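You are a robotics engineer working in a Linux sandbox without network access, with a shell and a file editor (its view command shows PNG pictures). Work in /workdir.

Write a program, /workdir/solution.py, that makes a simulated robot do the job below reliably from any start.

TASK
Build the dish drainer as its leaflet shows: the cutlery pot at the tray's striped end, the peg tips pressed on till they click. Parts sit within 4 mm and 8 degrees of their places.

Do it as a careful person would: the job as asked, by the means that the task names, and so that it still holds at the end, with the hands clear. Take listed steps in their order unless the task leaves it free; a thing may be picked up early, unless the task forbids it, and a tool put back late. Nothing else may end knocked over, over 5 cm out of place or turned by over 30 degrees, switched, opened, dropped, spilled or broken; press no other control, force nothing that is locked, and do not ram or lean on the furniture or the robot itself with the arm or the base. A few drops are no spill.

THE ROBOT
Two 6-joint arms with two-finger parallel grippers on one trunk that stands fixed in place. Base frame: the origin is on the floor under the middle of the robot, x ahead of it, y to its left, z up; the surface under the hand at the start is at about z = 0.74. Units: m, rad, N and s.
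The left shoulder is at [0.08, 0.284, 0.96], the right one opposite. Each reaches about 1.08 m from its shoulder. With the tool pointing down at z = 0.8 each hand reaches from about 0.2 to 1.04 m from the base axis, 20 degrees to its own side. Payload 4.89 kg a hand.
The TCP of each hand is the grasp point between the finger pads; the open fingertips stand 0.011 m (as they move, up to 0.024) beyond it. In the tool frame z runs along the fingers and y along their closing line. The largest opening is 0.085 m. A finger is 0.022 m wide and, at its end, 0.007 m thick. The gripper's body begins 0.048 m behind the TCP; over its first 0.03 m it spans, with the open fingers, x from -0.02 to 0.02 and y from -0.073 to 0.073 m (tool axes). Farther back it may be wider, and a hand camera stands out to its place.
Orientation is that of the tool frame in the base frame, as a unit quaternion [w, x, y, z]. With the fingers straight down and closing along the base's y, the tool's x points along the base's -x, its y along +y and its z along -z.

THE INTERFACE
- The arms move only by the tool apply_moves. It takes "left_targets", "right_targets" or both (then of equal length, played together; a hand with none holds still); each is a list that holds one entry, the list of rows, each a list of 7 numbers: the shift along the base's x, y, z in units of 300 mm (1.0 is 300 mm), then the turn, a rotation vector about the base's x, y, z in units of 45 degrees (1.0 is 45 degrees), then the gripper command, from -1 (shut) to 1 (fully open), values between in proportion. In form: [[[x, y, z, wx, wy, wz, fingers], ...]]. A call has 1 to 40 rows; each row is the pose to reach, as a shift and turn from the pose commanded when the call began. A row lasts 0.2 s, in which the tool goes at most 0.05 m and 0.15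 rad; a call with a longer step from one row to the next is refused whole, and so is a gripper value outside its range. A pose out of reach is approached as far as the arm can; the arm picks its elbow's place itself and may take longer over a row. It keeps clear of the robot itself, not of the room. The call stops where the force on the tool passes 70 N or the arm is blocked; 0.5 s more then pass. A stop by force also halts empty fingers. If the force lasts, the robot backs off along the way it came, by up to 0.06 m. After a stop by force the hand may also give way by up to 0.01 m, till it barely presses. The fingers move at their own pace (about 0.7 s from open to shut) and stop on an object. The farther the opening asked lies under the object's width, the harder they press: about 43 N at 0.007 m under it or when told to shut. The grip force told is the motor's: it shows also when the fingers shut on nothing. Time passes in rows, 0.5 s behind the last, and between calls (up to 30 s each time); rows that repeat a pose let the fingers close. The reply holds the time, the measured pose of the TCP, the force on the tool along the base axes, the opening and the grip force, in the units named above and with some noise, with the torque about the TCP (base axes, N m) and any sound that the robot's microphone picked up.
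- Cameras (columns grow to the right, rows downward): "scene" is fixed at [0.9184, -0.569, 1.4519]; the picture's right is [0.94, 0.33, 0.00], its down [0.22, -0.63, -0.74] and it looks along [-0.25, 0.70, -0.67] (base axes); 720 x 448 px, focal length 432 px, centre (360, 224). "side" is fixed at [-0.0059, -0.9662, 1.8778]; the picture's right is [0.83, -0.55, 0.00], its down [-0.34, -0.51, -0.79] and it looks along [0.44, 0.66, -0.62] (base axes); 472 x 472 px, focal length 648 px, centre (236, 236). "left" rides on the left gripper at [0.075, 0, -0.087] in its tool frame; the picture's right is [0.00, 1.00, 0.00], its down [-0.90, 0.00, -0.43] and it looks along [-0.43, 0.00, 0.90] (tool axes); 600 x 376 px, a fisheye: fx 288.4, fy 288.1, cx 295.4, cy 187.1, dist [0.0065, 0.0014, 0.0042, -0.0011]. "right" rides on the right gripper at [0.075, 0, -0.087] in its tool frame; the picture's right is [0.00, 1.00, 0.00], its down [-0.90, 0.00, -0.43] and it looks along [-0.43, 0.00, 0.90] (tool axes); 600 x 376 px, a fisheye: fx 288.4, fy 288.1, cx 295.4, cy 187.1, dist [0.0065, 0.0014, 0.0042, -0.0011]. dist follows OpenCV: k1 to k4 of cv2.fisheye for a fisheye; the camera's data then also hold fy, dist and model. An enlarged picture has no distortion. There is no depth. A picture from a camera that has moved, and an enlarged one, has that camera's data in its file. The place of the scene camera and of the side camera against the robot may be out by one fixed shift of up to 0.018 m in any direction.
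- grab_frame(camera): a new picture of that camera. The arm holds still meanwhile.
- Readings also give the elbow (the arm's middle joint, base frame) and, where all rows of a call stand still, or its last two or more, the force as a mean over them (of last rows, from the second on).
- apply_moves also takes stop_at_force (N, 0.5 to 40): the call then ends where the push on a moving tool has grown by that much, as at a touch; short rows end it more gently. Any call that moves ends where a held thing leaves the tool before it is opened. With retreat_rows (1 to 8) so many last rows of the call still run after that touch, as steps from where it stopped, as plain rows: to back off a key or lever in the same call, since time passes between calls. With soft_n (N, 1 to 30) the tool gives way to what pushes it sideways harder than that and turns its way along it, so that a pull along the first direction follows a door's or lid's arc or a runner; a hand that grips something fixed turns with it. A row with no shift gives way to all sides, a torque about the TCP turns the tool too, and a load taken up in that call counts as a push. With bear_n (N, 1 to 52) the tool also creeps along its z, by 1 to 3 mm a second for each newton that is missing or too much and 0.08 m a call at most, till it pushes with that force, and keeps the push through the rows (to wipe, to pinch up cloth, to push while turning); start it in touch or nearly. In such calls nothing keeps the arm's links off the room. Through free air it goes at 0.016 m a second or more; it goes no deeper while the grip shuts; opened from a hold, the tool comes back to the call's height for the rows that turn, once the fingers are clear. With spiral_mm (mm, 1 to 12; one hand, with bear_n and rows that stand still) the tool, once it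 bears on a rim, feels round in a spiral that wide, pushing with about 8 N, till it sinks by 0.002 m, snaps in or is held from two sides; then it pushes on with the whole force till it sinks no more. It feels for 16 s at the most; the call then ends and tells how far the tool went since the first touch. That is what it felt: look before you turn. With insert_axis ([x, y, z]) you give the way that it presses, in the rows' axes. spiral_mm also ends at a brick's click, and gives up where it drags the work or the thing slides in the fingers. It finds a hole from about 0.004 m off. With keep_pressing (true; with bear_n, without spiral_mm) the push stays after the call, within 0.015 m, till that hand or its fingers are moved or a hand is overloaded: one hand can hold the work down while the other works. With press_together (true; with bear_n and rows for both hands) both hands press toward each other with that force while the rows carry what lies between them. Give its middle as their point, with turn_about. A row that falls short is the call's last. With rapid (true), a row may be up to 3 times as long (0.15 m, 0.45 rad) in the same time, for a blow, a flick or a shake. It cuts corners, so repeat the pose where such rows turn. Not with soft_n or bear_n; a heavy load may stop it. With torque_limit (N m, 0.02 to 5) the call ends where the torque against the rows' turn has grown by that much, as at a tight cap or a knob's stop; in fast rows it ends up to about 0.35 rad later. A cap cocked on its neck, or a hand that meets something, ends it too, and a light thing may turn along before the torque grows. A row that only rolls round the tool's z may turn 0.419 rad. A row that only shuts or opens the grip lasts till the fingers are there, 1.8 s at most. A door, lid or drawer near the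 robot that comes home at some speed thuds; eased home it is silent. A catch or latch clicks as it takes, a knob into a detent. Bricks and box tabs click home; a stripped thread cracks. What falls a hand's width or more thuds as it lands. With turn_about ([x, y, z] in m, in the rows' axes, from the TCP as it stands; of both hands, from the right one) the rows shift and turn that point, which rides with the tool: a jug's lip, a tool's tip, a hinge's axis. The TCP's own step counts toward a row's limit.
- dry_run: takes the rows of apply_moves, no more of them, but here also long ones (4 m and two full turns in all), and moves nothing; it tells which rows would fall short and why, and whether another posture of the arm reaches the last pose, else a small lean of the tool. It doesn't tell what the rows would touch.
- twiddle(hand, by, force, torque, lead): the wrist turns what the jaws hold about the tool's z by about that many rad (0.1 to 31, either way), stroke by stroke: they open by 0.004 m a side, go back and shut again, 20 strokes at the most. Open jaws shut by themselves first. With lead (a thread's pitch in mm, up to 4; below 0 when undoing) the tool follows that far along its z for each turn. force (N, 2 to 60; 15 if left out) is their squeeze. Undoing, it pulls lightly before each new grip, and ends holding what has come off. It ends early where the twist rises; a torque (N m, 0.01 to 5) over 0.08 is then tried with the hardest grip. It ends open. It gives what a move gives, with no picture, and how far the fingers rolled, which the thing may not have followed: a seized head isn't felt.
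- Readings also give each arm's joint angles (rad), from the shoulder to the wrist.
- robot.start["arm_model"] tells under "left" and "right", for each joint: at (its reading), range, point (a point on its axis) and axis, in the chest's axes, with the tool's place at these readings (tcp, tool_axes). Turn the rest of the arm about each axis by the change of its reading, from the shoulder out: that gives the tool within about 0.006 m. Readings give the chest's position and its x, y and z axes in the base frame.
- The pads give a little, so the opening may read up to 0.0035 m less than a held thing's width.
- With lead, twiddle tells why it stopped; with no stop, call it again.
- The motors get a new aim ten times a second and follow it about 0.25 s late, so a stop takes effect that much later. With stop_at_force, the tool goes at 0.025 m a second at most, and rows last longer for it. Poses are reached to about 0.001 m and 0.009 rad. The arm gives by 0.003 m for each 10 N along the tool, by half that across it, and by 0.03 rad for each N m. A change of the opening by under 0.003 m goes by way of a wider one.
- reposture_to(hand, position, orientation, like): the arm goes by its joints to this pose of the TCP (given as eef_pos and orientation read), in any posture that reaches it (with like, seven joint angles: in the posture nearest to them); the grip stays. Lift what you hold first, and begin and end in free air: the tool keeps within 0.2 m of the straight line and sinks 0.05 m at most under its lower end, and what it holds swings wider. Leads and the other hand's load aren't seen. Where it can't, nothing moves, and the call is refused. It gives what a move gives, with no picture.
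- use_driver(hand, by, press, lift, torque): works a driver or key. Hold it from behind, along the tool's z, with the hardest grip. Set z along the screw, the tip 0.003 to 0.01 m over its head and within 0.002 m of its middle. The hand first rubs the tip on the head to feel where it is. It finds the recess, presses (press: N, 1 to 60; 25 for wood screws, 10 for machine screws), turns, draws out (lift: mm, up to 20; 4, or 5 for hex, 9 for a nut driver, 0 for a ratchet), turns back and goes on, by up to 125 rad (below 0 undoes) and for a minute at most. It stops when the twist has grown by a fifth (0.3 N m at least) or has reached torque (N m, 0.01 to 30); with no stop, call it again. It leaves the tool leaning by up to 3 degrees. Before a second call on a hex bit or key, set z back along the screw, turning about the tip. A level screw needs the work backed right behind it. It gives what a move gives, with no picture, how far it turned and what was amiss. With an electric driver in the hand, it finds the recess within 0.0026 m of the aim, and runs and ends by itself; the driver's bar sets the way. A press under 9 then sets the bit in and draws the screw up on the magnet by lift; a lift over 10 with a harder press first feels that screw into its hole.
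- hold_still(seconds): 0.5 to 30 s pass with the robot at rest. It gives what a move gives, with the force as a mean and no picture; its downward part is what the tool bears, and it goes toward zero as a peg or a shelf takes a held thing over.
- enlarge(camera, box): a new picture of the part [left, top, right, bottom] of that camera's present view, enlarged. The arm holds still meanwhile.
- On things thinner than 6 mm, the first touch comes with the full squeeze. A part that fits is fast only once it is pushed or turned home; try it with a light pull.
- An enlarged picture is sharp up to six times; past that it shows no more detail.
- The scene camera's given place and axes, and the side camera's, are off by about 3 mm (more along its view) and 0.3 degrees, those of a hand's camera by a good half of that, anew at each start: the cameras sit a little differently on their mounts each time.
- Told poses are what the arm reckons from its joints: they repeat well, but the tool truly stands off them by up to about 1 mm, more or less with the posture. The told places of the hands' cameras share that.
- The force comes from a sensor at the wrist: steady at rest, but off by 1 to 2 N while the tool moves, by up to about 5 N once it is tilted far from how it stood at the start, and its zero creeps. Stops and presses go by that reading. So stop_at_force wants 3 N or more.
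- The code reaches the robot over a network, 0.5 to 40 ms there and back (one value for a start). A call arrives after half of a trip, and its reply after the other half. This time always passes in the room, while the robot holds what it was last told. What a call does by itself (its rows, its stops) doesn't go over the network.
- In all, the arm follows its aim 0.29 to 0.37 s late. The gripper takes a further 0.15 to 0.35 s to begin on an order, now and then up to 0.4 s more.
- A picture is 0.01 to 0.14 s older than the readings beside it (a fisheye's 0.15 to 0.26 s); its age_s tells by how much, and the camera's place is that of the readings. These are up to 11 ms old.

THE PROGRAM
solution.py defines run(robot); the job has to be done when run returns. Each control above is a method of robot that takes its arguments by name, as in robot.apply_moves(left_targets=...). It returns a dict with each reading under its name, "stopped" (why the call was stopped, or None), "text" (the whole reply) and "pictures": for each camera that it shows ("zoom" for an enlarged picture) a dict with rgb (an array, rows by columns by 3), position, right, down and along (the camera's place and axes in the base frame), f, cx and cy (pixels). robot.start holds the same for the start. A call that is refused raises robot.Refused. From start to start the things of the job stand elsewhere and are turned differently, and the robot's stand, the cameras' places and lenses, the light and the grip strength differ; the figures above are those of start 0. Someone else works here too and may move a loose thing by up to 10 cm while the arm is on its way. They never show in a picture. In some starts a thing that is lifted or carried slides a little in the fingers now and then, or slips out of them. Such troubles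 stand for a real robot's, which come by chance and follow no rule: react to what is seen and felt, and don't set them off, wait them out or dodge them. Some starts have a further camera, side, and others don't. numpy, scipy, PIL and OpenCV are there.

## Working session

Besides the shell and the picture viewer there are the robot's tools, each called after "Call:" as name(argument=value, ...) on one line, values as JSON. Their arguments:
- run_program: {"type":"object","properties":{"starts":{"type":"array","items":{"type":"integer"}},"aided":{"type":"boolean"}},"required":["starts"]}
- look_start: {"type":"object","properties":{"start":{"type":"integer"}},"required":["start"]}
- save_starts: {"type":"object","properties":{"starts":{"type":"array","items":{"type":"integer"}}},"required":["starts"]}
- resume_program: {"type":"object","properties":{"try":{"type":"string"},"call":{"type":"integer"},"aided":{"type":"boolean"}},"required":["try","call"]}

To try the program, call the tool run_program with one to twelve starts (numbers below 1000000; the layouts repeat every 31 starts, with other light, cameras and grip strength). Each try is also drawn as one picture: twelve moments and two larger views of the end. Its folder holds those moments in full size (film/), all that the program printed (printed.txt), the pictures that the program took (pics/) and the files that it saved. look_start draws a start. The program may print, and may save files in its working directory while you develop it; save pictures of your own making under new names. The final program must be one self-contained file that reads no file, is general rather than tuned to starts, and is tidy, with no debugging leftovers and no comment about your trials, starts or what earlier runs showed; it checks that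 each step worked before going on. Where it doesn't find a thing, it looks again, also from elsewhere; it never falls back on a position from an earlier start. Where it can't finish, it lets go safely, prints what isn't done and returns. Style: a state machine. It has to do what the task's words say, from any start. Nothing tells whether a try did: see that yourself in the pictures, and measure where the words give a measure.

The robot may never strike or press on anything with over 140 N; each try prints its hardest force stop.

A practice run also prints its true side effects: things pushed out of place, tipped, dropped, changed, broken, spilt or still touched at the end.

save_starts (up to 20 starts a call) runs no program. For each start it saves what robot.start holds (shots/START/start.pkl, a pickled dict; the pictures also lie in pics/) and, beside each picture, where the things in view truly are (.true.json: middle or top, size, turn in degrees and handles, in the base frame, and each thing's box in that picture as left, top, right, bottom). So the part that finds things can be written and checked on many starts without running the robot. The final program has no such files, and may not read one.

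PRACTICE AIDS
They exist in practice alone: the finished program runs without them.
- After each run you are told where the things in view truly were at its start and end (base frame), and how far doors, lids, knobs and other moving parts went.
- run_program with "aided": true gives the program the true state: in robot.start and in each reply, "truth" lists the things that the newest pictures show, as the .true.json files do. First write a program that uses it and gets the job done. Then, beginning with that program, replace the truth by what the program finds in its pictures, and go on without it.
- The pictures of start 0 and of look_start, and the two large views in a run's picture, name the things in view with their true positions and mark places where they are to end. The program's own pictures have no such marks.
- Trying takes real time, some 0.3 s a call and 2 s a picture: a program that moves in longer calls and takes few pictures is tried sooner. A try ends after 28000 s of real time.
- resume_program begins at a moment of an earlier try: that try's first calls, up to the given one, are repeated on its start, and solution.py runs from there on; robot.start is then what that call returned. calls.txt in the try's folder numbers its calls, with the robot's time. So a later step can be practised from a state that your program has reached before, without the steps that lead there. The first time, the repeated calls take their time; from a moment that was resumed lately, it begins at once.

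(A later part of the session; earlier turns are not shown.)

View /workdir/runs/025_start142/film.png

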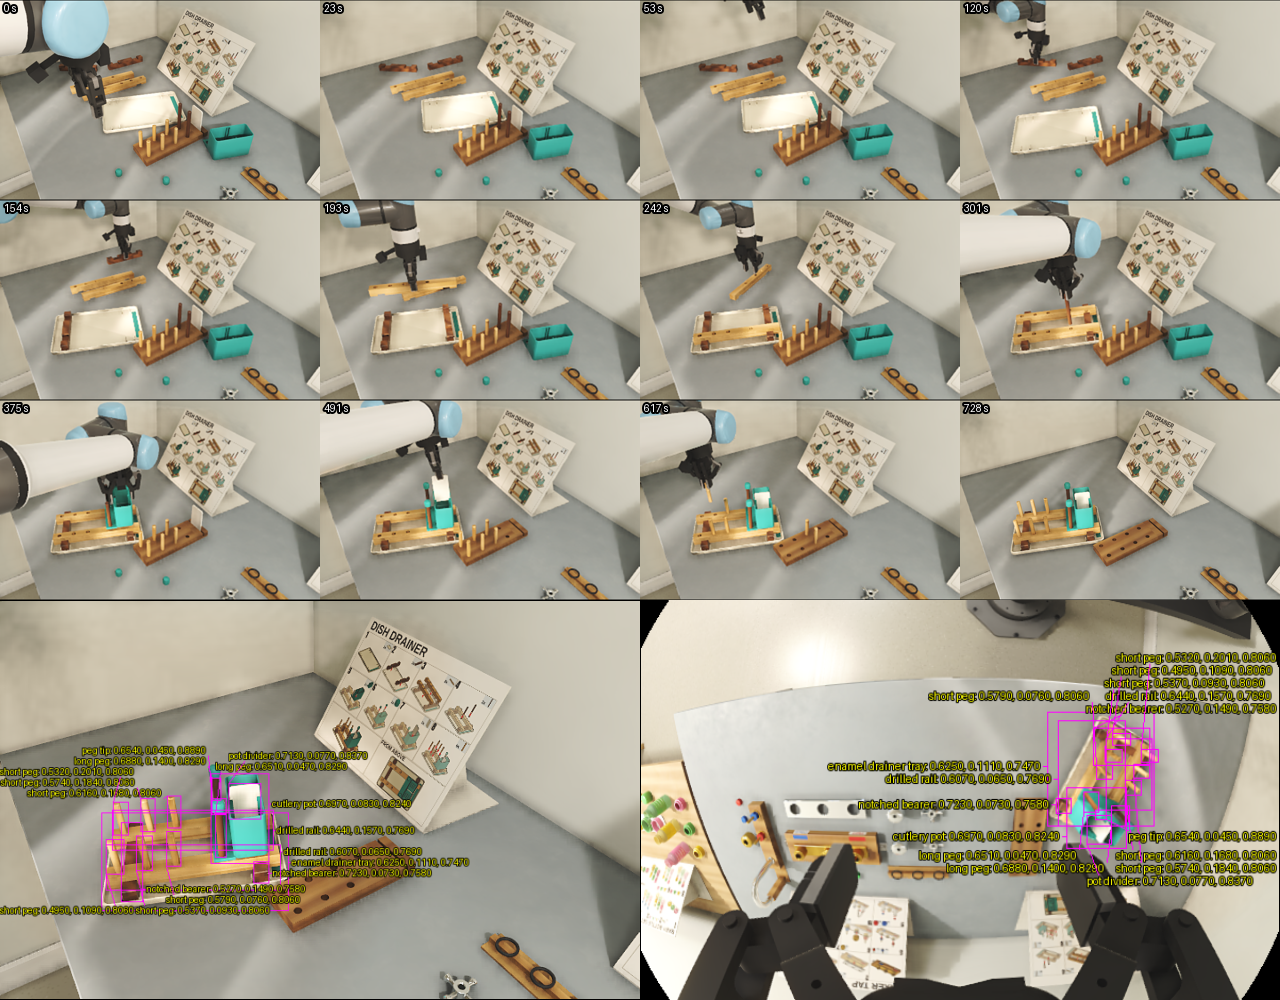

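```bash
cd /workdir && ls src; wc -l src/*; sed -n 1560,2087p solution.py
```

```text
10_geometry.py
20_shapes.py
30_vision.py
40_arms.py
50_room.py
60_finding.py
70_job.py
90_debug.py
   107 src/10_geometry.py
   376 src/20_shapes.py
   260 src/30_vision.py
   189 src/40_arms.py
   377 src/50_room.py
   232 src/60_finding.py
   534 src/70_job.py
   102 src/90_debug.py
  2177 total
                          (-0.04, 0.1, 0.22)])
PATIENCE = 20


class Seat:
    """Where a part belongs, and from how high above that it is guided.

    A mate names the seat of a support, a point of that support, and the part's point that meets it.
    The releases are the heights from which the part slides home by itself.
    """

    def __init__(self, shape, entry, *mates, releases=(0,)):
        self.shape, self.entry, self.part = shape, entry * MM, None
        self.supports = [seat for seat, _, _ in mates]
        self.theirs, self.own = (np.array([mate[i] for mate in mates]) * MM for i in (1, 2))
        self.releases = np.array(releases) * MM
        self.tries = self.misses = 0

    @property
    def points(self):
        return np.array([apply(seat.part.frame if seat.part else seat.frame, point)
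                         for seat, point in zip(self.supports, self.theirs)])

    @property
    def frame(self):
        points = self.points
        theirs, own = points[-1] - points[0], self.own[-1] - self.own[0]
        turn = np.arctan2(theirs[1], theirs[0]) - np.arctan2(own[1], own[0])
        return pose(points.mean(0), turn * Z) @ pose(-self.own.mean(0))

    @property
    def goals(self):
        return shifted(self.frame, np.outer(self.releases, Z))

    def holds(self, part):
        """Whether a part sits here, well within what the job allows."""
        frame, axes = self.frame, [2] if self.shape.round else [0, 2]
        off = part.centre - apply(frame, self.shape.centre)
        turn = min(max(angle(frame[:3, i], (part.frame @ flip)[:3, i]) for i in axes) for flip in self.shape.flips)
        return norm(off[:2]) < 2.5 * MM and abs(off[2]) < 3 * MM and turn < 5 * DEG


def leaflet_steps(tray):
    """The seats of all parts, in the leaflet's order."""
    base, sides = Seat(TRAY, 0), (-1, 1)
    base.part = tray
    bearers = [Seat(BEARER, 10, *((base, (BEARER_AT * end, 75 * side, TRAY_FLOOR), (75 * side, 0, 0))
                                  for side in sides)) for end in sides]
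    rails = [Seat(RAIL, 16, *((bearer, (RAIL_AT * side, 0, 28), (BEARER_AT * end, 0, 16))
                              for end, bearer in zip(sides, bearers))) for side in sides]
    long_pegs, short_pegs = ([Seat(peg, HOLE_DEPTH, (rail, (x, 0, RAIL_HEIGHT), (0, 0, HOLE_DEPTH)))
                              for x in holes for rail in rails]
                             for peg, holes in ((LONG_PEG, [LONG_HOLE]), (SHORT_PEG, SHORT_HOLES)))
    proud = 125 - HOLE_DEPTH
    pot = Seat(POT, proud, *((peg, (0, 0, 125), (POT_HOLE, RAIL_AT * side, proud))
                             for side, peg in zip(sides, long_pegs)))
    tips = [Seat(TIP, TIP_DEPTH, (peg, (0, 0, 125), (0, 0, TIP_DEPTH))) for peg in long_pegs]
    divider = Seat(DIVIDER, 85 - POT_FLOOR, *((pot, (25 * side, 0, 85), (25 * side, 0, 85 - POT_FLOOR))
                                              for side in sides), releases=(0, 12, 24))
    return [*bearers, *rails, *long_pegs, pot, *tips, divider, *short_pegs]


class Job:
    """The state machine: each state is a method that returns the next state, or None at the end.

    get_ready > survey > choose > approach > grasp > carry > insert > check > choose ... > inspect
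    > withdraw > report is the plain way. A state whose check fails raises a Setback. That, like a
    refused call or any other fault, leads to recover, or to withdraw once a seat has had too many tries.
    """

    def __init__(self, robot):
        self.robot, self.room = robot, Room()
        self.left, self.right = Hand(robot, "left", 1), Hand(robot, "right", -1)
        self.tray, block = Body(TRAY, np.eye(4)), Body(BLOCK, np.eye(4))
        self.room.lost = [self.tray, block, *(Body(shape, socket, block) for shape, socket in SOCKETS),
                          *(Body(shape, np.eye(4)) for shape in (POT, RAIL, RAIL, BEARER, BEARER, TIP, TIP))]
        self.seats = leaflet_steps(self.tray)
        self.hand, self.seat = self.left, self.seats[0]
        self.part = self.plan = self.errand = self.origin = self.release = None
        self.sighted, self.false_alarms = [], []
        self.setbacks = self.searches = self.silent_tips = 0

    def run(self):
        state = self.get_ready
        while state:
            try:
                state = state()
            except Exception as trouble:
                print("Setback in %s: %s." % (state.__name__, trouble))
                self.setbacks += 1
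                self.seat.tries += 1
                state = (self.recover if self.seat.tries < PATIENCE else
                         self.withdraw if self.seat.tries < PATIENCE + 4 else self.report)

    # ---- moving and looking

    @property
    def elsewhere(self):
        """A level direction that changes with each setback, so that no look is just repeated."""
        return ELSEWHERE[self.setbacks % len(ELSEWHERE)]

    @property
    def empty_seats(self):
        return [seat for seat in self.seats if not seat.part or seat.part in self.room.lost]

    @property
    def top_seats(self):
        """The filled seats on whose parts nothing is built yet."""
        filled = [seat for seat in self.seats if seat.part]
        return [seat for seat in filled if not any(seat in other.supports for other in filled)]

    @property
    def spare_parts(self):
        """The parts that could fill the present seat: first one that is in it, or was last handled."""
        parts = [part for part in self.room.all(self.seat.shape) if part.base is not self.tray]
        return sorted(parts, key=lambda part: (not self.seat.holds(part), part is not self.part,
                                               norm(part.centre[:2] - (0.3, 0))))

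    @property
    def missing(self):
        return next(body for body in self.room.lost if not body.base)

    def hands_for(self, shape):
        return (self.left, self.right) if shape in (TRAY, BEARER, RAIL) else (self.right, self.left)

    def use(self, hand):
        """Make this the working hand, with the other one parked."""
        if self.hand is not hand:
            self.park()
        self.hand = hand

    def park(self):
        self.travel(downward(PARKING * (1, self.hand.side, 1)))

    def travel(self, goal):
        self.hand.follow(*self.room.route(self.hand, goal))

    def look_over_table(self):
        """Views of the whole table, each half of it by its own hand."""
        views = []
        for hand in (self.right, self.left):
            self.use(hand)
            hand.opening = WIDE_OPEN
            for x, pitch in ((0.35, 0), (0.58, 0), (0.8, 15 * DEG)):
                place = np.maximum((x, 0.26, self.room.level + 0.34) + 0.1 * self.elsewhere, 0.35 * X)
                self.travel(downward(place * (1, hand.side, 1), pitch))
                views.append(hand.view())
        return views

    def look_round(self, point, body=None):
        """Views of a place from all sides, or enlarged ones of a body that may be there."""
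        if not self.hand.load:
            self.use(self.left if point[1] > 0.3 else self.right if point[1] < -0.1 else self.hand)
        hand, views = self.hand, []
        marks = apply(body.frame, body.shape.coloured) if body else np.zeros((0, 3))
        for offset in (NEAR_LOOKOUTS if body else WIDE_LOOKOUTS) + 0.03 * self.elsewhere:
            self.travel(self.room.lookout(hand, point, offset, marks))
            if hand.opening < WIDE_OPEN and not hand.load:
                hand.open_to(WIDE_OPEN)
            views.append(hand.view(body and body.skin))
        return views

    def lose(self, body):
        """Give a body up for lost, and break off the present step."""
        self.room.lose(body)
        raise Setback("the %s is not where it should be" % body.shape.name)

    def locate(self, bodies, points):
        """Look at bodies, closely round the points, and bring their frames up to date."""
        room, views = self.room, [self.hand.view(), self.hand.view(points)]
        base = bodies[0].base or bodies[0]
        steady = [base] + [rider for rider in room.group(base)[1:] if not rider.shape.round and rider is not self.part]
        for group in [steady] + [[body] for body in bodies if body is not base]:
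            found = track(room, views, group, room.leeway(group[0]), group[0].frame if group[0].base else None)
            if not found and len(group) > 1:
                found = track(room, views[:1], group, room.leeway(base))
            if found:
                room.move(group[0], found.motion)
            elif group[0] in (base, self.part):
                self.lose(group[0])
            else:
                self.review(views, group)
        if base.shape is DIVIDER:
            tell_ends(room, views[1:], base)
        if not self.hand.load:
            self.review(views[:1], [body for body in room.bodies if body is not base and not body.base])

    def refresh(self, views):
        """Follow the tray and the peg block, as far as they show, in case they have been nudged."""
        room = self.room
        for body in room.all(TRAY) + room.all(BLOCK):
            found = track(room, views, [body] + [rider for rider in room.group(body) if rider.shape is RAIL], ON_TABLE)
            if found and found.share > 0.8 and found.seen > 200:
                room.move(body, found.motion)

    def review(self, views, bodies):
        """Make sure that none of these things has gone from its place."""
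        for body in bodies:
            if body.shape is not LEAFLET and body not in self.false_alarms and gone(self.room, views, body):
                self.lose(body)

    def locate_load(self):
        """See how the part sits in the fingers, where it may have slid or swung. Tell whether it shows."""
        room, hand, part = self.room, self.hand, self.part
        pads, views = hand.tool @ pose(0.015 * Z), [hand.view(part.skin)]
        found = track(room, views, [part], IN_HAND, pads)
        if not found:
            turns = [*np.outer(span(90 * DEG, 5 * DEG), Y), *np.outer(span(30 * DEG, 6 * DEG), X)]
            starts = [pads @ pose(slide * MM * Z, turn) @ inv(pads) for slide in (-7, 0, 7, 14) for turn in turns]
            views.append(hand.view())
            found = best_fit(views, [part], starts, SWUNG, room.bodies, axes=pads, reaches=FAR_TO_NEAR)
            if not beyond_doubt(views, [part], found.motion, room.bodies):
                return False
        room.move(part, found.motion)
        hand.carries(part)
        return True

    def take_hold(self):
        hand, plan = self.hand, self.plan
        self.part.tried_picks.append(plan.pick)
        hand.follow(plan.pick @ pose(-0.03 * Z))
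        if not hand.feel_to(plan.pick, 8) and hand.height_over(plan.pick) > 3 * MM:
            raise Setback("the fingers met something at the %s" % self.part.shape.name)
        hand.open_to(0)
        error = abs(hand.width - plan.grip.width)
        if error > 0.5 * plan.grip.width or (error > 4 * MM and self.errand != self.set_aside):
            raise Setback("the fingers did not get the %s" % self.part.shape.name)

    def put_down(self, goal):
        """Set the load down gently on the table, in this frame if its hold allows, and let go of it."""
        room, hand, part = self.room, self.hand, self.part
        self.travel(shifted(goal, 0.03 * Z) @ inv(hand.hold))
        if self.locate_load() and not room.can_place(hand, goal, 0.03):
            goal = room.unloading(hand)
        self.travel(shifted(goal, 0.02 * Z) @ inv(hand.hold))
        hand.feel_to(shifted(goal, -0.012 * Z) @ inv(hand.hold), 4, step=2 * MM)
        hand.let_go(5 if abs(hand.tool[2, 1]) > 0.6 else FINGER_ROOM)
        part.frame = part.shape.fallen(goal)
        room.lower_to_table(part)

    def tray_plan(self, *hemmed_in):
        """A plan to slide the tray to a better place, if there is one."""
        places = [(self.hands_for(seat.shape)[0], seat.frame[:3, 3]) for seat in self.empty_seats]
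        shift = self.room.tray_shift(self.tray, places, hemmed_in)
        return shift is not None and self.room.plan(self.hands_for(TRAY), self.tray, [shifted(self.tray.frame, shift)])

    def errands(self):
        """What could be done next, the best first: each a plan, if there is one, and its state."""
        room, seat = self.room, self.seat
        hands, lift = self.hands_for(seat.shape), seat.entry + 0.03
        easy = 12 if seat.shape.slender else 4 if seat.shape is TIP else 9
        if seat.shape in (BEARER, LONG_PEG) and seat.tries < 5:
            yield self.tray_plan(), self.draw_tray
        for _, parts in itertools.groupby(self.spare_parts, lambda part: room.leeway(part) is TUMBLED):
            parts = list(parts)
            for part in parts:
                yield room.plan(hands, part, seat.goals, lift=lift, limit=easy), self.carry
            for part in parts:
                drag = room.drag(hands, part)
                if seat.tries % 3:
                    yield drag, self.drag_out
                yield room.relay(hands, part, seat, easy), self.set_aside
                yield room.plan(hands, part, seat.goals, lift=lift), self.carry
                yield room.turn_over(hands, part), self.set_aside
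                yield self.tray_plan(part), self.draw_tray
                yield drag, self.drag_out

    # ---- states

    def get_ready(self):
        """Raise both hands, and learn how their cameras sit on them."""
        for self.hand in (self.left, self.right):
            for offset in ELSEWHERE:
                self.travel(downward((PARKING + 0.08 * offset) * (1, self.hand.side, 1)))
                if self.hand.calibrate():
                    break
        return self.survey

    def survey(self):
        """Find the table's bounds and all things of the kit."""
        room, views = self.room, self.look_over_table()
        if room.front is None:
            find_surroundings(room, views)
        for body in [body for body in room.lost if not body.base]:
            for frame in standing_sightings(room, views, body, room.places())[:1]:
                room.regain(body, frame)
        if room.lost:
            raise Setback("the %s does not show" % self.missing.shape.name)
        room.level = np.median([body.frame[2, 3] for body in room.bodies if not body.base])
        return self.choose

    def choose(self):
        """Decide how to fill the leaflet's next seat."""
        if not self.empty_seats:
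            return self.inspect
        seat = self.seat = self.empty_seats[0]
        if seat.tries >= PATIENCE:
            return self.withdraw
        seat.tries += 1
        for plan, errand in self.errands():
            if plan:
                self.plan, self.part, self.errand, self.origin = plan, plan.part, errand, None
                return self.approach
        seat.tries += 1
        self.room.lose(self.spare_parts[0])
        raise Setback("no hand can get at the %s" % seat.shape.name)

    def approach(self):
        """Bring the open hand over the part, and see exactly where that lies."""
        plan, part, before = self.plan, self.part, self.part.frame
        self.use(plan.hand)
        self.hand.opening = plan.grip.opening
        self.travel(plan.pick @ pose(-STANDOFF * Z))
        self.locate([part], part.skin)
        self.plan = plan._replace(pick=part.frame @ inv(before) @ plan.pick)
        if norm((self.plan.pick - plan.pick)[:3, 3]) > 8 * MM or norm(turn_between(before, part.frame)) > 6 * DEG:
            return self.choose
        if self.errand in (self.draw_tray, self.drag_out):
            return self.errand
        return self.check if self.seat.holds(part) else self.grasp

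    def draw_tray(self):
        """Slide the tray by its rim to where both hands reach all of it."""
        hand, tray = self.hand, self.tray
        self.take_hold()
        start = hand.tool
        hand.feel_to(shifted(start, (self.plan.goal - tray.frame)[:3, 3] * (1, 1, 0)), 15, step=0.02)
        self.room.move(tray, pose((hand.tool - start)[:3, 3] * (1, 1, 0)))
        hand.let_go()
        self.locate([tray], tray.skin)
        return self.choose

    def drag_out(self):
        """Slide a flat part into the open, with a light press of the shut fingers."""
        hand, plan, part = self.hand, self.plan, self.part
        part.tried_picks.append(plan.pick)
        hand.follow(plan.pick @ pose(-0.02 * Z))
        hand.feel_to(plan.pick @ pose(0.01 * Z), 4, step=1.5 * MM)
        start, shift = hand.tool, (plan.goal - part.frame)[:3, 3] * (1, 1, 0)
        hand.play(in_steps([start, start, start, shifted(start, shift)], 8 * MM), bear_n=5, insert_axis=[0, 0, -1])
        self.room.move(part, pose((hand.tool - start)[:3, 3]))
        hand.follow(hand.tool @ pose(-STANDOFF * Z), step=0.02)
        hand.open_to(0.04)
        self.locate([part], part.skin)
        return self.choose

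    def grasp(self):
        """Grip the part and lift it."""
        hand, part = self.hand, self.part
        self.take_hold()
        self.origin, part.frame = part.frame, hand.tool @ self.plan.hold
        part.base, hand.clicked = None, False
        hand.carries(part)
        hand.follow(shifted(hand.tool, 0.03 * Z), step=8 * MM)
        return self.errand

    def set_aside(self):
        """Lay the part down where it can be gripped better."""
        self.put_down(self.plan.goal)
        self.locate([self.part], self.part.skin)
        return self.choose

    def carry(self):
        """Take the part over its seat, and look closely at both."""
        room, hand, seat = self.room, self.hand, self.seat
        marks = np.vstack([seat.points + way * 8 * MM for way in (X, Y, -X, -Y)])
        above = shifted(seat.frame, (seat.entry + 0.02) * Z + 0.03 * self.elsewhere)
        self.travel(room.viewpoint(hand, above @ inv(hand.hold), marks))
        if not self.locate_load():
            if abs(hand.width - hand.held_width) > 1.5 * MM:
                return self.unload
            raise Setback("the %s does not show in the hand" % seat.shape.name)
        self.locate(list(dict.fromkeys(support.part for support in seat.supports)),
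                    np.vstack([seat.points + way * 0.04 for way in (X, Y, -X, -Y, -Z)]))
        for self.release in seat.releases:
            if room.can_place(hand, shifted(seat.frame, self.release * Z), seat.entry - self.release + 0.02):
                return self.insert
        return self.unload

    def insert(self):
        """Lower the part into its seat by feel, and press it home."""
        hand, seat = self.hand, self.seat
        aim = 1.1 * MM * ELSEWHERE[max(0, seat.misses - 1) % len(ELSEWHERE)]
        mouth, home = (shifted(seat.frame, aim + height * Z) @ inv(hand.hold) for height in (seat.entry, self.release))
        hand.follow(shifted(mouth, 0.02 * Z), step=0.02)
        if hand.feel_to(shifted(mouth, 4 * MM * Z), 7):
            if not hand.feel_to(shifted(mouth, -6 * MM * Z), 7, 1.5 * MM) or hand.height_over(mouth) > -4 * MM:
                hand.press_down(10)
        if hand.height_over(mouth) < -4 * MM:
            hand.feel_to(shifted(home, -1 * MM * Z), 10, step=2 * MM if seat.entry < 0.03 else 4.5 * MM)
            if not self.release:
                hand.press_down(12 if seat.shape is TIP else 9)
        high = hand.height_over(home)
        if not (-5 * MM < high < min(seat.entry / 2, 7 * MM) or hand.clicked):
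            seat.misses += 1
            hand.follow(shifted(mouth, 0.02 * Z), step=8 * MM)
            raise Setback("the %s stopped %+.0f mm from its seat" % (seat.shape.name, high / MM))
        hand.let_go()
        return self.check

    def check(self):
        """See that the part sits where it belongs."""
        seat, part = self.seat, self.part
        part.frame, part.base = seat.frame, self.tray
        self.locate([part], part.skin)
        if seat.shape is TIP and not self.hand.clicked:
            return self.press_tip
        if not seat.holds(part):
            raise Setback("the %s sits askew" % part.shape.name)
        seat.part, self.setbacks = part, 0
        return self.choose

    def press_tip(self):
        """Press harder on a tip that has not clicked, with the ends of the shut fingers."""
        hand = self.hand
        touch = downward(apply(self.part.frame, TIP.size[2] * Z) + fingertip(0) * Z)
        hand.open_to(0)
        self.travel(shifted(touch, 0.01 * Z))
        hand.feel_to(shifted(touch, -6 * MM * Z), 5, step=1.5 * MM)
        hand.press_down(35)
        hand.follow(shifted(touch, 0.035 * Z), step=0.02)
        hand.open_to(self.plan.grip.opening)
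        self.silent_tips += not hand.clicked
        hand.clicked = True
        return self.check

    def inspect(self):
        """Look over the whole drainer once more."""
        self.review(self.look_round(self.tray.centre), [seat.part for seat in self.top_seats])
        return self.withdraw

    def recover(self):
        """After a setback, see what the hand still holds, and get it clear if it is empty."""
        hand = self.hand
        if not self.plan:
            return self.get_ready if self.room.front is None else self.survey
        if hand.dropped:
            self.room.lose(hand.load)
            self.room.lower_to_table(hand.load)
        if self.part.base is self.tray and not any(seat.part is self.part for seat in self.seats):
            self.part.base = None
        if hand.dropped or not hand.load:
            hand.let_go()
        return self.resume

    def resume(self):
        """Decide where to take up the job again."""
        if not self.hand.load:
            return self.search if self.room.lost else self.choose
        if self.searches or self.setbacks % 7 == 0 or self.errand != self.carry:
            return self.unload
        return self.search if self.room.lost else self.carry if self.seat is self.empty_seats[0] else self.unload

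    def unload(self):
        """Put down a part that cannot go to its seat for now, or not as it is held."""
        self.put_down(self.room.unloading(self.hand))
        self.locate([self.part], self.part.skin)
        return self.resume

    def search(self):
        """Look for a missing thing: round where it was and all over the table, by turns."""
        room, body = self.room, self.missing
        self.searches += 1
        if self.searches % 2:
            views, places = self.look_round(body.centre), room.places(body.centre)
            self.refresh(views)
        else:
            views, places = self.look_over_table(), room.places()
        for view in views:
            view.expect(room.bodies, body.shape.colour)
        guesses = [body.frame]
        if body is self.part and self.origin is not None:
            guesses += [*shifted(self.seat.frame, np.outer([0, 0.5, 1], self.seat.entry * Z)), self.origin]
        guesses = [frame for frame in guesses if not gone(room, views, Body(body.shape, frame))]
        if len(body.shape.rests) > 1:
            frames = lying_frames(room, views, body.shape, places) + propped_frames(room, views, body.shape, places)
            seen = sightings(room, views, body, frames, TUMBLED)
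        else:
            seen = standing_sightings(room, views, body, places)
        self.sighted = seen[:1] + guesses + seen[1:12]
        return self.confirm

    def confirm(self):
        """Look closely at the likeliest sighting of the missing thing."""
        room, body = self.room, self.missing
        if not self.sighted:
            raise Setback("the %s does not show" % body.shape.name)
        first = Body(body.shape, self.sighted[0])
        alike = [norm(apply(frame, body.shape.centre) - first.centre) < 0.03 for frame in self.sighted]
        starts = [frame @ inv(body.frame) for frame, same in zip(self.sighted, alike) if same]
        self.sighted = [frame for frame, same in zip(self.sighted, alike) if not same]
        views, group = self.look_round(first.centre, first), room.group(body)
        found = best_fit(views, group, starts, room.leeway(first), room.bodies, reaches=FAR_TO_NEAR)
        starts = [motion @ found.motion for motion in look_alikes(body.moved(found.motion))]
        found = best_fit(views, group, starts, room.leeway(first), room.bodies, reaches=FAR_TO_NEAR[1:])
        if not beyond_doubt(views, group, found.motion, room.bodies):
            return self.confirm
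        if norm(body.moved(found.motion).centre - body.centre) < 4 * MM:
            self.false_alarms.append(body)
        room.regain(body, found.motion @ body.frame)
        if body.shape is DIVIDER:
            tell_ends(room, views, body)
        self.searches = 0
        for seat in self.seats:
            if seat.part is body:
                stays = seat.holds(body) or seat not in self.top_seats
                seat.part, body.base = (body, self.tray) if stays else (None, None)
        return self.resume

    def withdraw(self):
        """Put down what is held, and take the hands clear."""
        hand = self.hand
        if hand.load and not hand.dropped:
            self.put_down(self.room.unloading(hand))
        if not hand.opening:
            hand.let_go()
        self.park()
        return self.report

    def report(self):
        """Say what is not done, if anything."""
        undone = ["a %s is not fitted" % seat.shape.name for seat in self.empty_seats]
        undone += ["a tip has not clicked, though it was pressed hard"] * self.silent_tips
        print("Not done: %s." % "; ".join(undone) if undone else "The drainer is built.")


def run(robot):
    Job(robot).run()
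```

View /workdir/view/a.png

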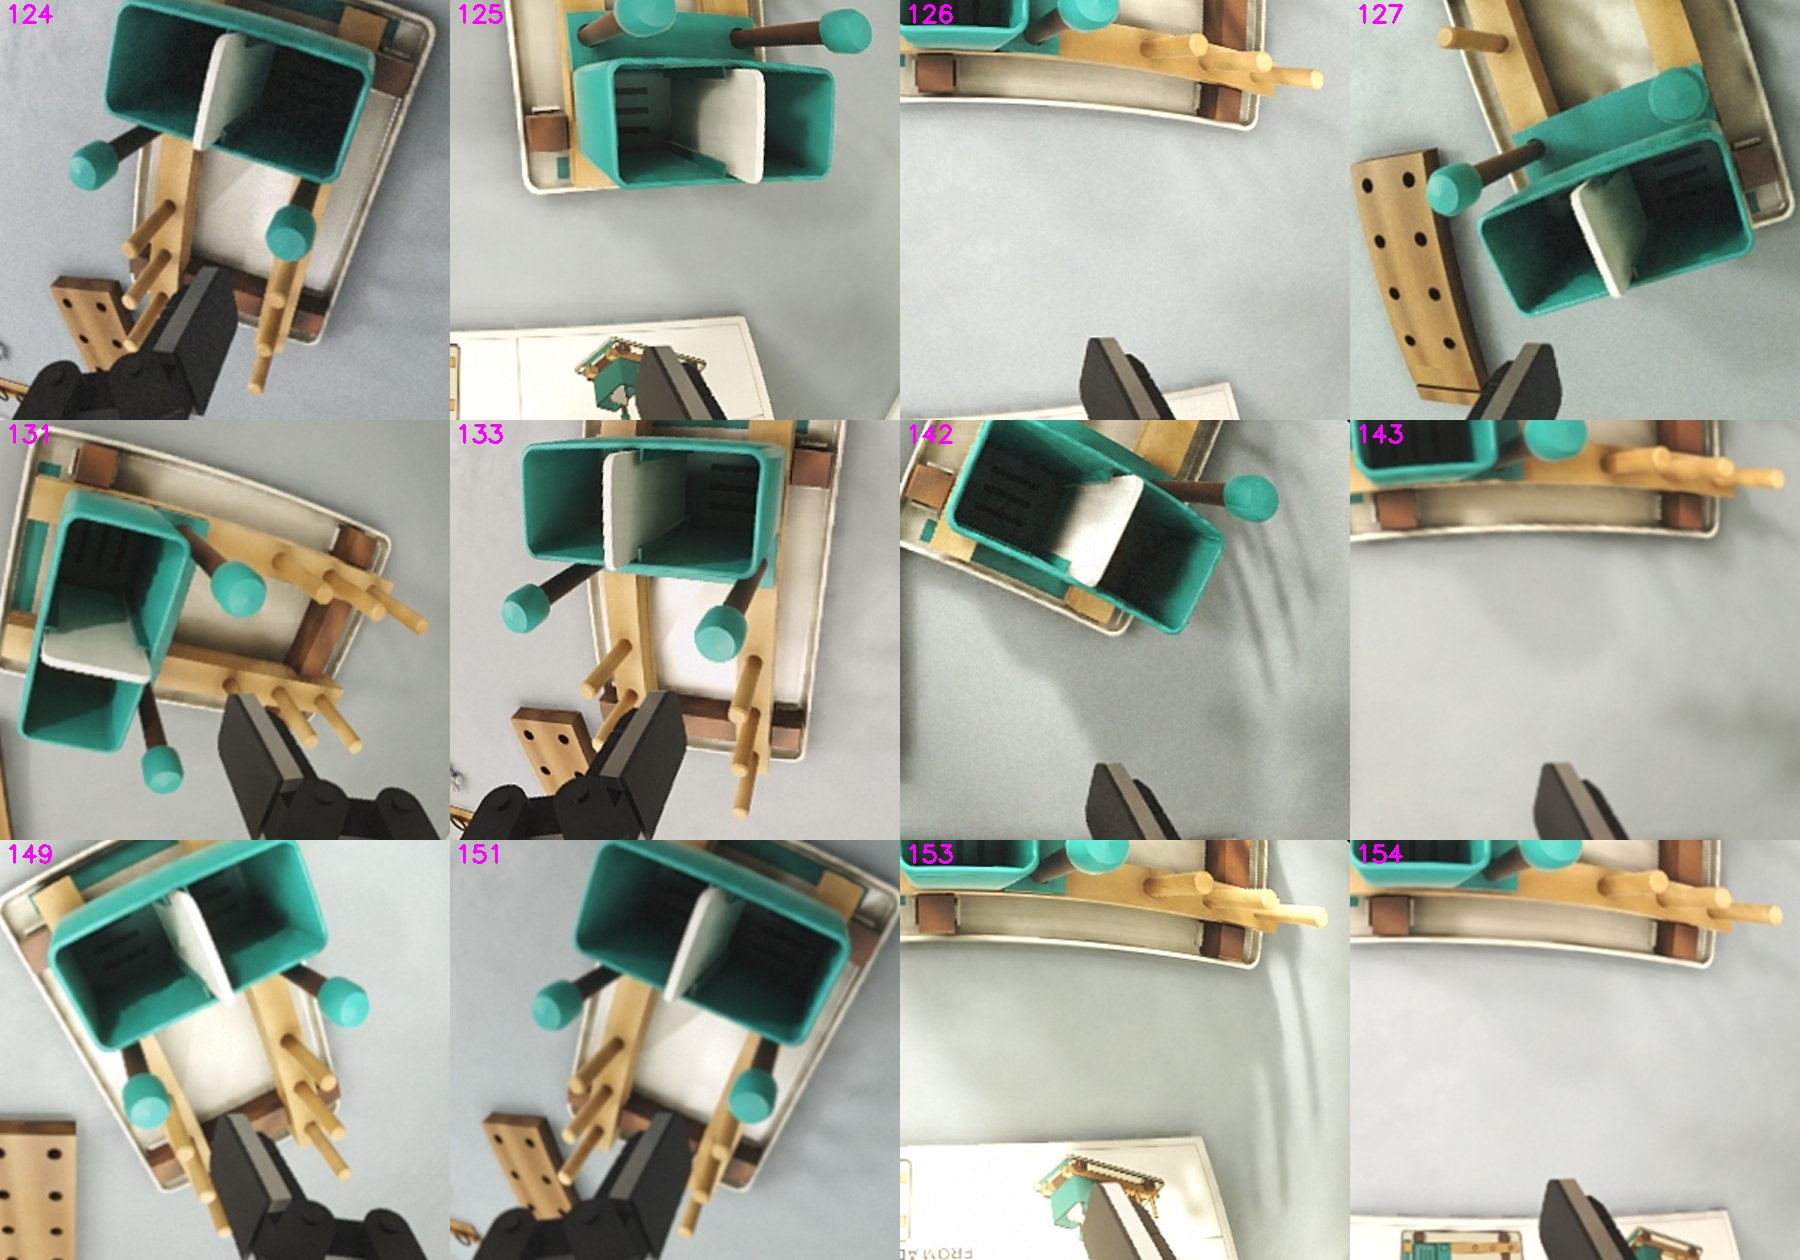

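```bash
cd /workdir && sed -n 195,325p runs/025_start142/calls.txt | awk '{printf "%s:%s:%s  ", $1,$2,substr($4,1,3)} END{print ""}'; ls runs/025_start142/pics | grep png | tr '\n' ' ' | cut -c1-3000; cat src/90_debug.py; cat dev/mont.py
```

```text
195:363.8:enl  196:366.0:app  197:367.5:app  198:369.6:app  199:374.6:app  200:375.7:app  201:377.2:app  202:379.7:app  203:381.6:app  204:381.6:gra  205:381.6:enl  206:386.7:app  207:386.8:gra  208:386.8:enl  209:388.4:app  210:390.7:app  211:392.6:app  212:394.6:app  213:398.6:app  214:398.6:enl  215:398.7:gra  216:398.7:enl  217:401.3:app  218:402.9:app  219:405.0:app  220:406.3:app  221:407.7:app  222:410.0:app  223:411.9:app  224:411.9:gra  225:412.0:enl  226:417.3:app  227:417.3:gra  228:417.4:enl  229:419.0:app  230:421.3:app  231:423.1:app  232:425.2:app  233:430.8:app  234:431.6:app  235:431.7:enl  236:431.7:gra  237:431.8:enl  238:433.6:app  239:435.3:app  240:437.3:app  241:438.6:app  242:440.1:app  243:442.4:app  244:444.2:app  245:444.2:gra  246:444.3:enl  247:450.3:app  248:450.3:gra  249:450.3:enl  250:451.9:app  251:454.1:app  252:456.2:app  253:458.3:app  254:464.1:app  255:467.0:app  256:467.0:enl  257:467.1:gra  258:467.1:enl  259:469.1:app  260:470.8:app  261:472.8:app  262:477.0:app  263:478.5:app  264:482.1:app  265:484.6:app  266:484.7:enl  267:484.7:gra  268:484.8:enl  269:486.8:app  270:488.5:app  271:490.5:app  272:494.7:app  273:496.2:app  274:498.9:app  275:500.8:app  276:500.8:gra  277:500.9:enl  278:505.6:app  279:505.6:gra  280:505.6:enl  281:507.2:app  282:509.5:app  283:511.6:app  284:513.6:app  285:519.5:app  286:519.5:enl  287:519.5:gra  288:519.6:enl  289:521.4:app  290:523.0:app  291:525.2:app  292:526.7:app  293:528.1:app  294:529.6:app  295:531.9:app  296:533.8:app  297:533.8:gra  298:533.8:enl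  299:538.0:app  300:538.0:gra  301:538.0:enl  302:539.6:app  303:541.9:app  304:543.7:app  305:545.8:app  306:551.6:app  307:552.9:app  308:552.9:enl  309:553.0:gra  310:553.0:enl  311:554.8:app  312:556.3:app  313:558.4:app  314:560.2:app  315:561.7:app  316:564.0:app  317:565.9:app  318:565.9:gra  319:565.9:enl  320:570.6:app  321:570.6:gra  322:570.6:enl  323:572.2:app  324:574.4:app  325:576.3:app  
000_left.png 000_right.png 000_scene.png 000_side.png 001_left.png 002_right.png 006_zoom.png 009_zoom.png 011_zoom.png 015_zoom.png 018_zoom.png 020_zoom.png 023_right.png 025_right.png 028_right.png 032_left.png 034_left.png 037_left.png 040_left.png 041_zoom.png 050_left.png 051_zoom.png 054_left.png 055_zoom.png 064_zoom.png 065_left.png 066_zoom.png 075_left.png 076_zoom.png 079_left.png 080_zoom.png 088_zoom.png 089_left.png 090_zoom.png 100_left.png 101_zoom.png 104_left.png 105_zoom.png 113_zoom.png 114_left.png 115_zoom.png 124_left.png 125_zoom.png 127_left.png 128_zoom.png 135_zoom.png 141_left.png 142_zoom.png 146_left.png 147_zoom.png 155_zoom.png 156_left.png 157_zoom.png 166_left.png 167_zoom.png 173_right.png 174_zoom.png 180_zoom.png 181_right.png 182_zoom.png 191_right.png 192_zoom.png 194_right.png 195_zoom.png 202_zoom.png 203_right.png 204_zoom.png 213_right.png 214_zoom.png 216_right.png 217_zoom.png 225_zoom.png 226_right.png 227_zoom.png 237_right.png 238_zoom.png 240_right.png 241_zoom.png 248_zoom.png 249_right.png 250_zoom.png 258_right.png 259_zoom.png 262_right.png 263_zoom.png 270_zoom.png 271_right.png 272_zoom.png 281_right.png 282_zoom.png 284_right.png 285_zoom.png 293_zoom.png 294_right.png 295_zoom.png 303_zoom.png 304_right.png 305_zoom.png 314_right.png 315_zoom.png 317_right.png 318_zoom.png 325_zoom.png 326_right.png 327_zoom.png 336_right.png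 337_zoom.png 339_right.png 340_zoom.png 348_zoom.png 349_right.png 350_zoom.png 358_right.png 359_zoom.png 361_right.png 362_zoom.png 370_zoom.png 371_right.png 372_zoom.png 380_right.png 381_zoom.png 383_right.png 384_zoom.png 392_zoom.png 393_right.png 394_zoom.png 402_right.png 403_zoom.png 405_right.png 406_zoom.png 414_zoom.png 415_right.png 416_zoom.png 424_right.png 425_zoom.png 427_right.png 428_zoom.png 436_zoom.png 437_right.png 438_zoom.png 447_right.png 448_zoom.png 451_right.png 453_right.png 455_right.png 457_right.png 459_right.png 
# ======================================================================== DEBUG (dev builds only)
import sys, pickle, time, traceback, builtins, warnings; warnings.filterwarnings("ignore", "Gimbal")
np.set_printoptions(precision=1, suppress=True, linewidth=200)
_LOG = open("log.txt", "w"); _N = [0]; _J = []; _OUT = []
def log(*a): builtins.print(*a, file=_LOG, flush=True)
def print(*a): log("PRINT", *a); _OUT.append(" ".join(map(str, a))[:110])
def _show(f): return "%s r%s" % (f[:3, 3] * 1000, Rotation.from_matrix(f[:3, :3]).as_euler("ZYX") / DEG)
def _overlay(view, bodies, others):
    im = view.lens["rgb"][:, :, ::-1].copy()
    p, a, c = visible_edges(view, bodies, others)
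    if len(p):
        o, s = nearby_edges(view, p, a, c, 1 * MM); ok = ((abs(o) < 0.25 * MM + view.pixel_size(p)[:, None]) & (s > 0.4)).any(1)
        for u, v, k in zip(*view.pixels(p), ok): cv2.circle(im, (int(u * 16), int(v * 16)), 12, (255, 0, 0) if k else (0, 0, 255), -1, cv2.LINE_AA, 4)
    return im
def _pack(bs): return [(b.shape.name, b.frame.copy()) for b in bs]
_vi = View.__init__
def _view_init(self, picture, frame, covers=()):
    _vi(self, picture, frame, covers); _N[0] += 1; self.n = _N[0]
    pickle.dump(({k: (cv2.imencode(".png", v)[1] if k == "rgb" else v) for k, v in picture.items()}, frame, [np.float32(c) for c in covers]), open("v%03d.pkl" % self.n, "wb"))
View.__init__ = _view_init
_track = track; _T = []
def track(room, views, bodies, loose, *a, **k):
    r = _track(room, views, bodies, loose, *a, **k); b = bodies[0]
    _T.append(([v.n for v in views], _pack(bodies), _pack([o for o in room.bodies if o not in bodies]), loose, a, r and tuple(r), _J[0].robot.truth))
    pickle.dump(_T, open("tracks.pkl", "wb"))
    log("   track#%d v%d %s(%d)" % (len(_T) - 1, views[-1].n, b.shape.name, len(bodies)), r and "share %.2f n%d d%s t%s -> %s" % (r.share, r.seen, (b.moved(r.motion).centre - b.centre) * 1000, turn_between(np.eye(4), r.motion) / DEG, _show(r.motion @ b.frame)))
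    return r
_sightings = sightings; _S = []
def sightings(room, views, body, frames, loose, *a):
    t = time.time(); r = _sightings(room, views, body, frames, loose, *a)
    _S.append(([v.n for v in views], _pack(room.group(body)), _pack(room.bodies), (room.level, room.wall, room.front), len(views), loose is TUMBLED, r, _J[0].robot.truth)); pickle.dump(_S, open("sightings.pkl", "wb"))
    log("   find#%d v%d" % (len(_S) - 1, views[-1].n), body.shape.name, len(r), r and _show(r[0]), "%.1fs" % (time.time() - t)); return r
_gone = gone
def gone(room, views, body):
    vs = [view for view in views if norm(body.centre - view.eye) < 0.42]; whole = sum(len(outline(body, view.eye)[0]) for view in vs)
    f = fit(vs, [body], room.leeway(body), room.bodies, reaches=(5 * MM, 3 * MM, 2 * MM)); r = _gone(room, views, body)
    if r or len(views) > 1 or (f.seen > 0.5 * whole and f.share < 0.7): log("   gone v%d" % views[-1].n, body.shape.name, r, "%.2f %d/%d" % (f.share, f.seen, whole))
    return r
_best_fit = best_fit
def best_fit(views, bodies, starts, loose, others=(), **k):
    r = _best_fit(views, bodies, starts, loose, others, **k); who = sys._getframe(1).f_code.co_name
    if who in ("confirm", "locate_load"):
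        _T.append(([v.n for v in views], _pack(bodies), _pack([o for o in others if o not in bodies]), loose, (), tuple(r), _J[0].robot.truth)); pickle.dump(_T, open("tracks.pkl", "wb"))
        log("   %s#%d v%d %s starts %d share %.2f n%d" % (who, len(_T) - 1, views[-1].n, bodies[0].shape.name, len(starts), r.share, r.seen), _show(r.motion @ bodies[0].frame))
    if who == "calibrate": log("   calibrate %.2f" % r.share, _show(r.motion))
    return r
class _Robot:
    def __init__(s, r): s.r = r; s.start = r.start; s.Refused = r.Refused; s.n = 0; s.truth = None; s.t = {}
    def __getattr__(s, name):
        def call(**k):
            t = time.time(); o = getattr(s.r, name)(**k); s.n += 1; s.t[name] = s.t.get(name, 0) + time.time() - t
            if name != "apply_moves": s.truth = o.get("truth")
            if name == "apply_moves":
                h = "left" if "left_targets" in k else "right"
                extra = [l for l in o["text"].split("\n") if not l.startswith(("left_", "right_", "chest", "time", "left joints", "right joints"))]
                log("     c%d t%.0f %s n%d" % (s.n, o["time"], h[0], len(k[h + "_targets"][0])), " ".join("%s=%s" % (a[:6], b) for a, b in k.items() if "targets" not in a and "axis" not in a), np.array(o[h + "_eef_pos"]) * 1000, "F", np.array(o[h + "_ft_force"]), "w%.1f g%.0f" % (o[h + "_grip_width"] * 1000, o[h + "_gripper_force"]), *[e[:200] for e in extra])
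            return o
        return call
def _wrap(name):
    f = getattr(Job, name)
    def g(self):
        log(name.upper(), self.part.shape.name if self.part and name != "choose" else ""); t = time.time()
        r = f(self)
        if STOP and (self.searches > 4 or (name == "choose" and self.seat.shape is STOP)) and name not in ("withdraw", "report"): return self.withdraw
        if name == "choose" and r == self.approach:
            p = self.plan; log("   plan %s %s cost %.1f grip %s tilt %.0f %s %.1fs goal %s" % (self.part.shape.name, p.hand.name, p.cost, p.grip.width and p.grip.centre * 1000, angle(p.pick[:3, 2], -Z) / DEG, self.errand.__name__, time.time() - t, _show(p.goal)))
        if name == "survey": log("   room", self.room.level, self.room.wall, self.room.front, *[_show(b.frame) for b in self.room.all(LEAFLET)])
        if name in ("check",): log("   OFF", _show(inv(self.seat.frame) @ self.part.frame))
        return r
    g.__name__ = name; setattr(Job, name, g)
_names = list(Job.__dict__)
for _n in _names[_names.index("get_ready"):]:
    if not _n.startswith("_"): _wrap(_n)
HINT = None
_survey = Job.survey
def survey(self):
    try: return _survey(self)
    except Setback:
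        if not HINT or self.room.front is None: raise
        self.missing.frame = pose((*HINT, 0.74)); return self.search
Job.survey = survey
STOP = LONG_PEG
FORCE = {"bearer": 0.85, "rail": 0.7}
_play = Hand.play; _D = {}; _rng = []
def _forced(self, tools, **k):
    n = self.load.shape.name if self.load else None
    if n in FORCE and not k and self.load not in _D and len(tools) > 9:
        if not _rng: _rng.append(np.random.default_rng(int(abs(sum(self.robot.start["left_eef_pos"])) * 1e5) + int(self.lens["rgb"].mean() * 1000)))
        _D[self.load] = 1
        if _rng[0].random() < FORCE[n]:
            i = int(_rng[0].integers(0, min(len(tools) - 5, 30))); w = 2 * min(self.width + 0.012, 0.085) / WIDE_OPEN - 1; N = len(tools); tools = [*tools[:i + 3], *[tools[min(i + 2, len(tools) - 1)]] * 2]
            rows = [np.r_[(t - self.tool)[:3, 3] / 0.3, turn_between(self.tool, t) / (45 * DEG), -1 if a < i else w].tolist() for a, t in enumerate(tools)]
            self.note(self.robot.apply_moves(**{self.name + "_targets": [rows]})); log("FORCED", n, i, N); _F.append(n[:4])
            return _play(self, [self.tool] * 5)
    return _play(self, tools, **k)
_F = []
Hand.play = _forced
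def run(robot):
    t = time.time(); j = Job(_Robot(robot)); _J.append(j)
    try: j.run()
    except Exception: log(traceback.format_exc()); _OUT.append(traceback.format_exc()[-500:])
    builtins.print("\n".join([o[11:80] if o.startswith("Setback") else o[:50] for o in dict.fromkeys(_OUT) if "is built" not in o and "slipped" not in o and "Not done" not in o][:7])); builtins.print(*_F, "seated", sum(bool(s.part) for s in j.seats), "calls", j.robot.n, "%.0fs" % (time.time() - t))
# mont.py RUN height cols n1 n2 ... (numbers of pics, or fNN for film frames)
import sys,glob,cv2,numpy as np
r=sys.argv[1];H=int(sys.argv[2]);C=int(sys.argv[3]);ims=[]
for a in sys.argv[4:]:
    if ':' in a:r,a=a.split(':')
    f=glob.glob(f'/workdir/runs/{r}/film/{a[1:]}_*.png' if a[0]=='f' else f'/workdir/runs/{r}/pics/{int(a):03d}_*.png')[0]
    im=cv2.imread(f);im=cv2.resize(im,(int(im.shape[1]*H/im.shape[0]),H),interpolation=cv2.INTER_AREA);cv2.putText(im,r[-3:]+' '+f.split('/')[-1][:-4],(40,18),0,0.55,(255,0,255),2);ims.append(im)
R=[np.hstack(ims[i:i+C]) for i in range(0,len(ims),C)];W=max(x.shape[1] for x in R)
cv2.imwrite('/workdir/view/a.png',np.vstack([np.pad(x,((0,0),(0,W-x.shape[1]),(0,0))) for x in R]))
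```

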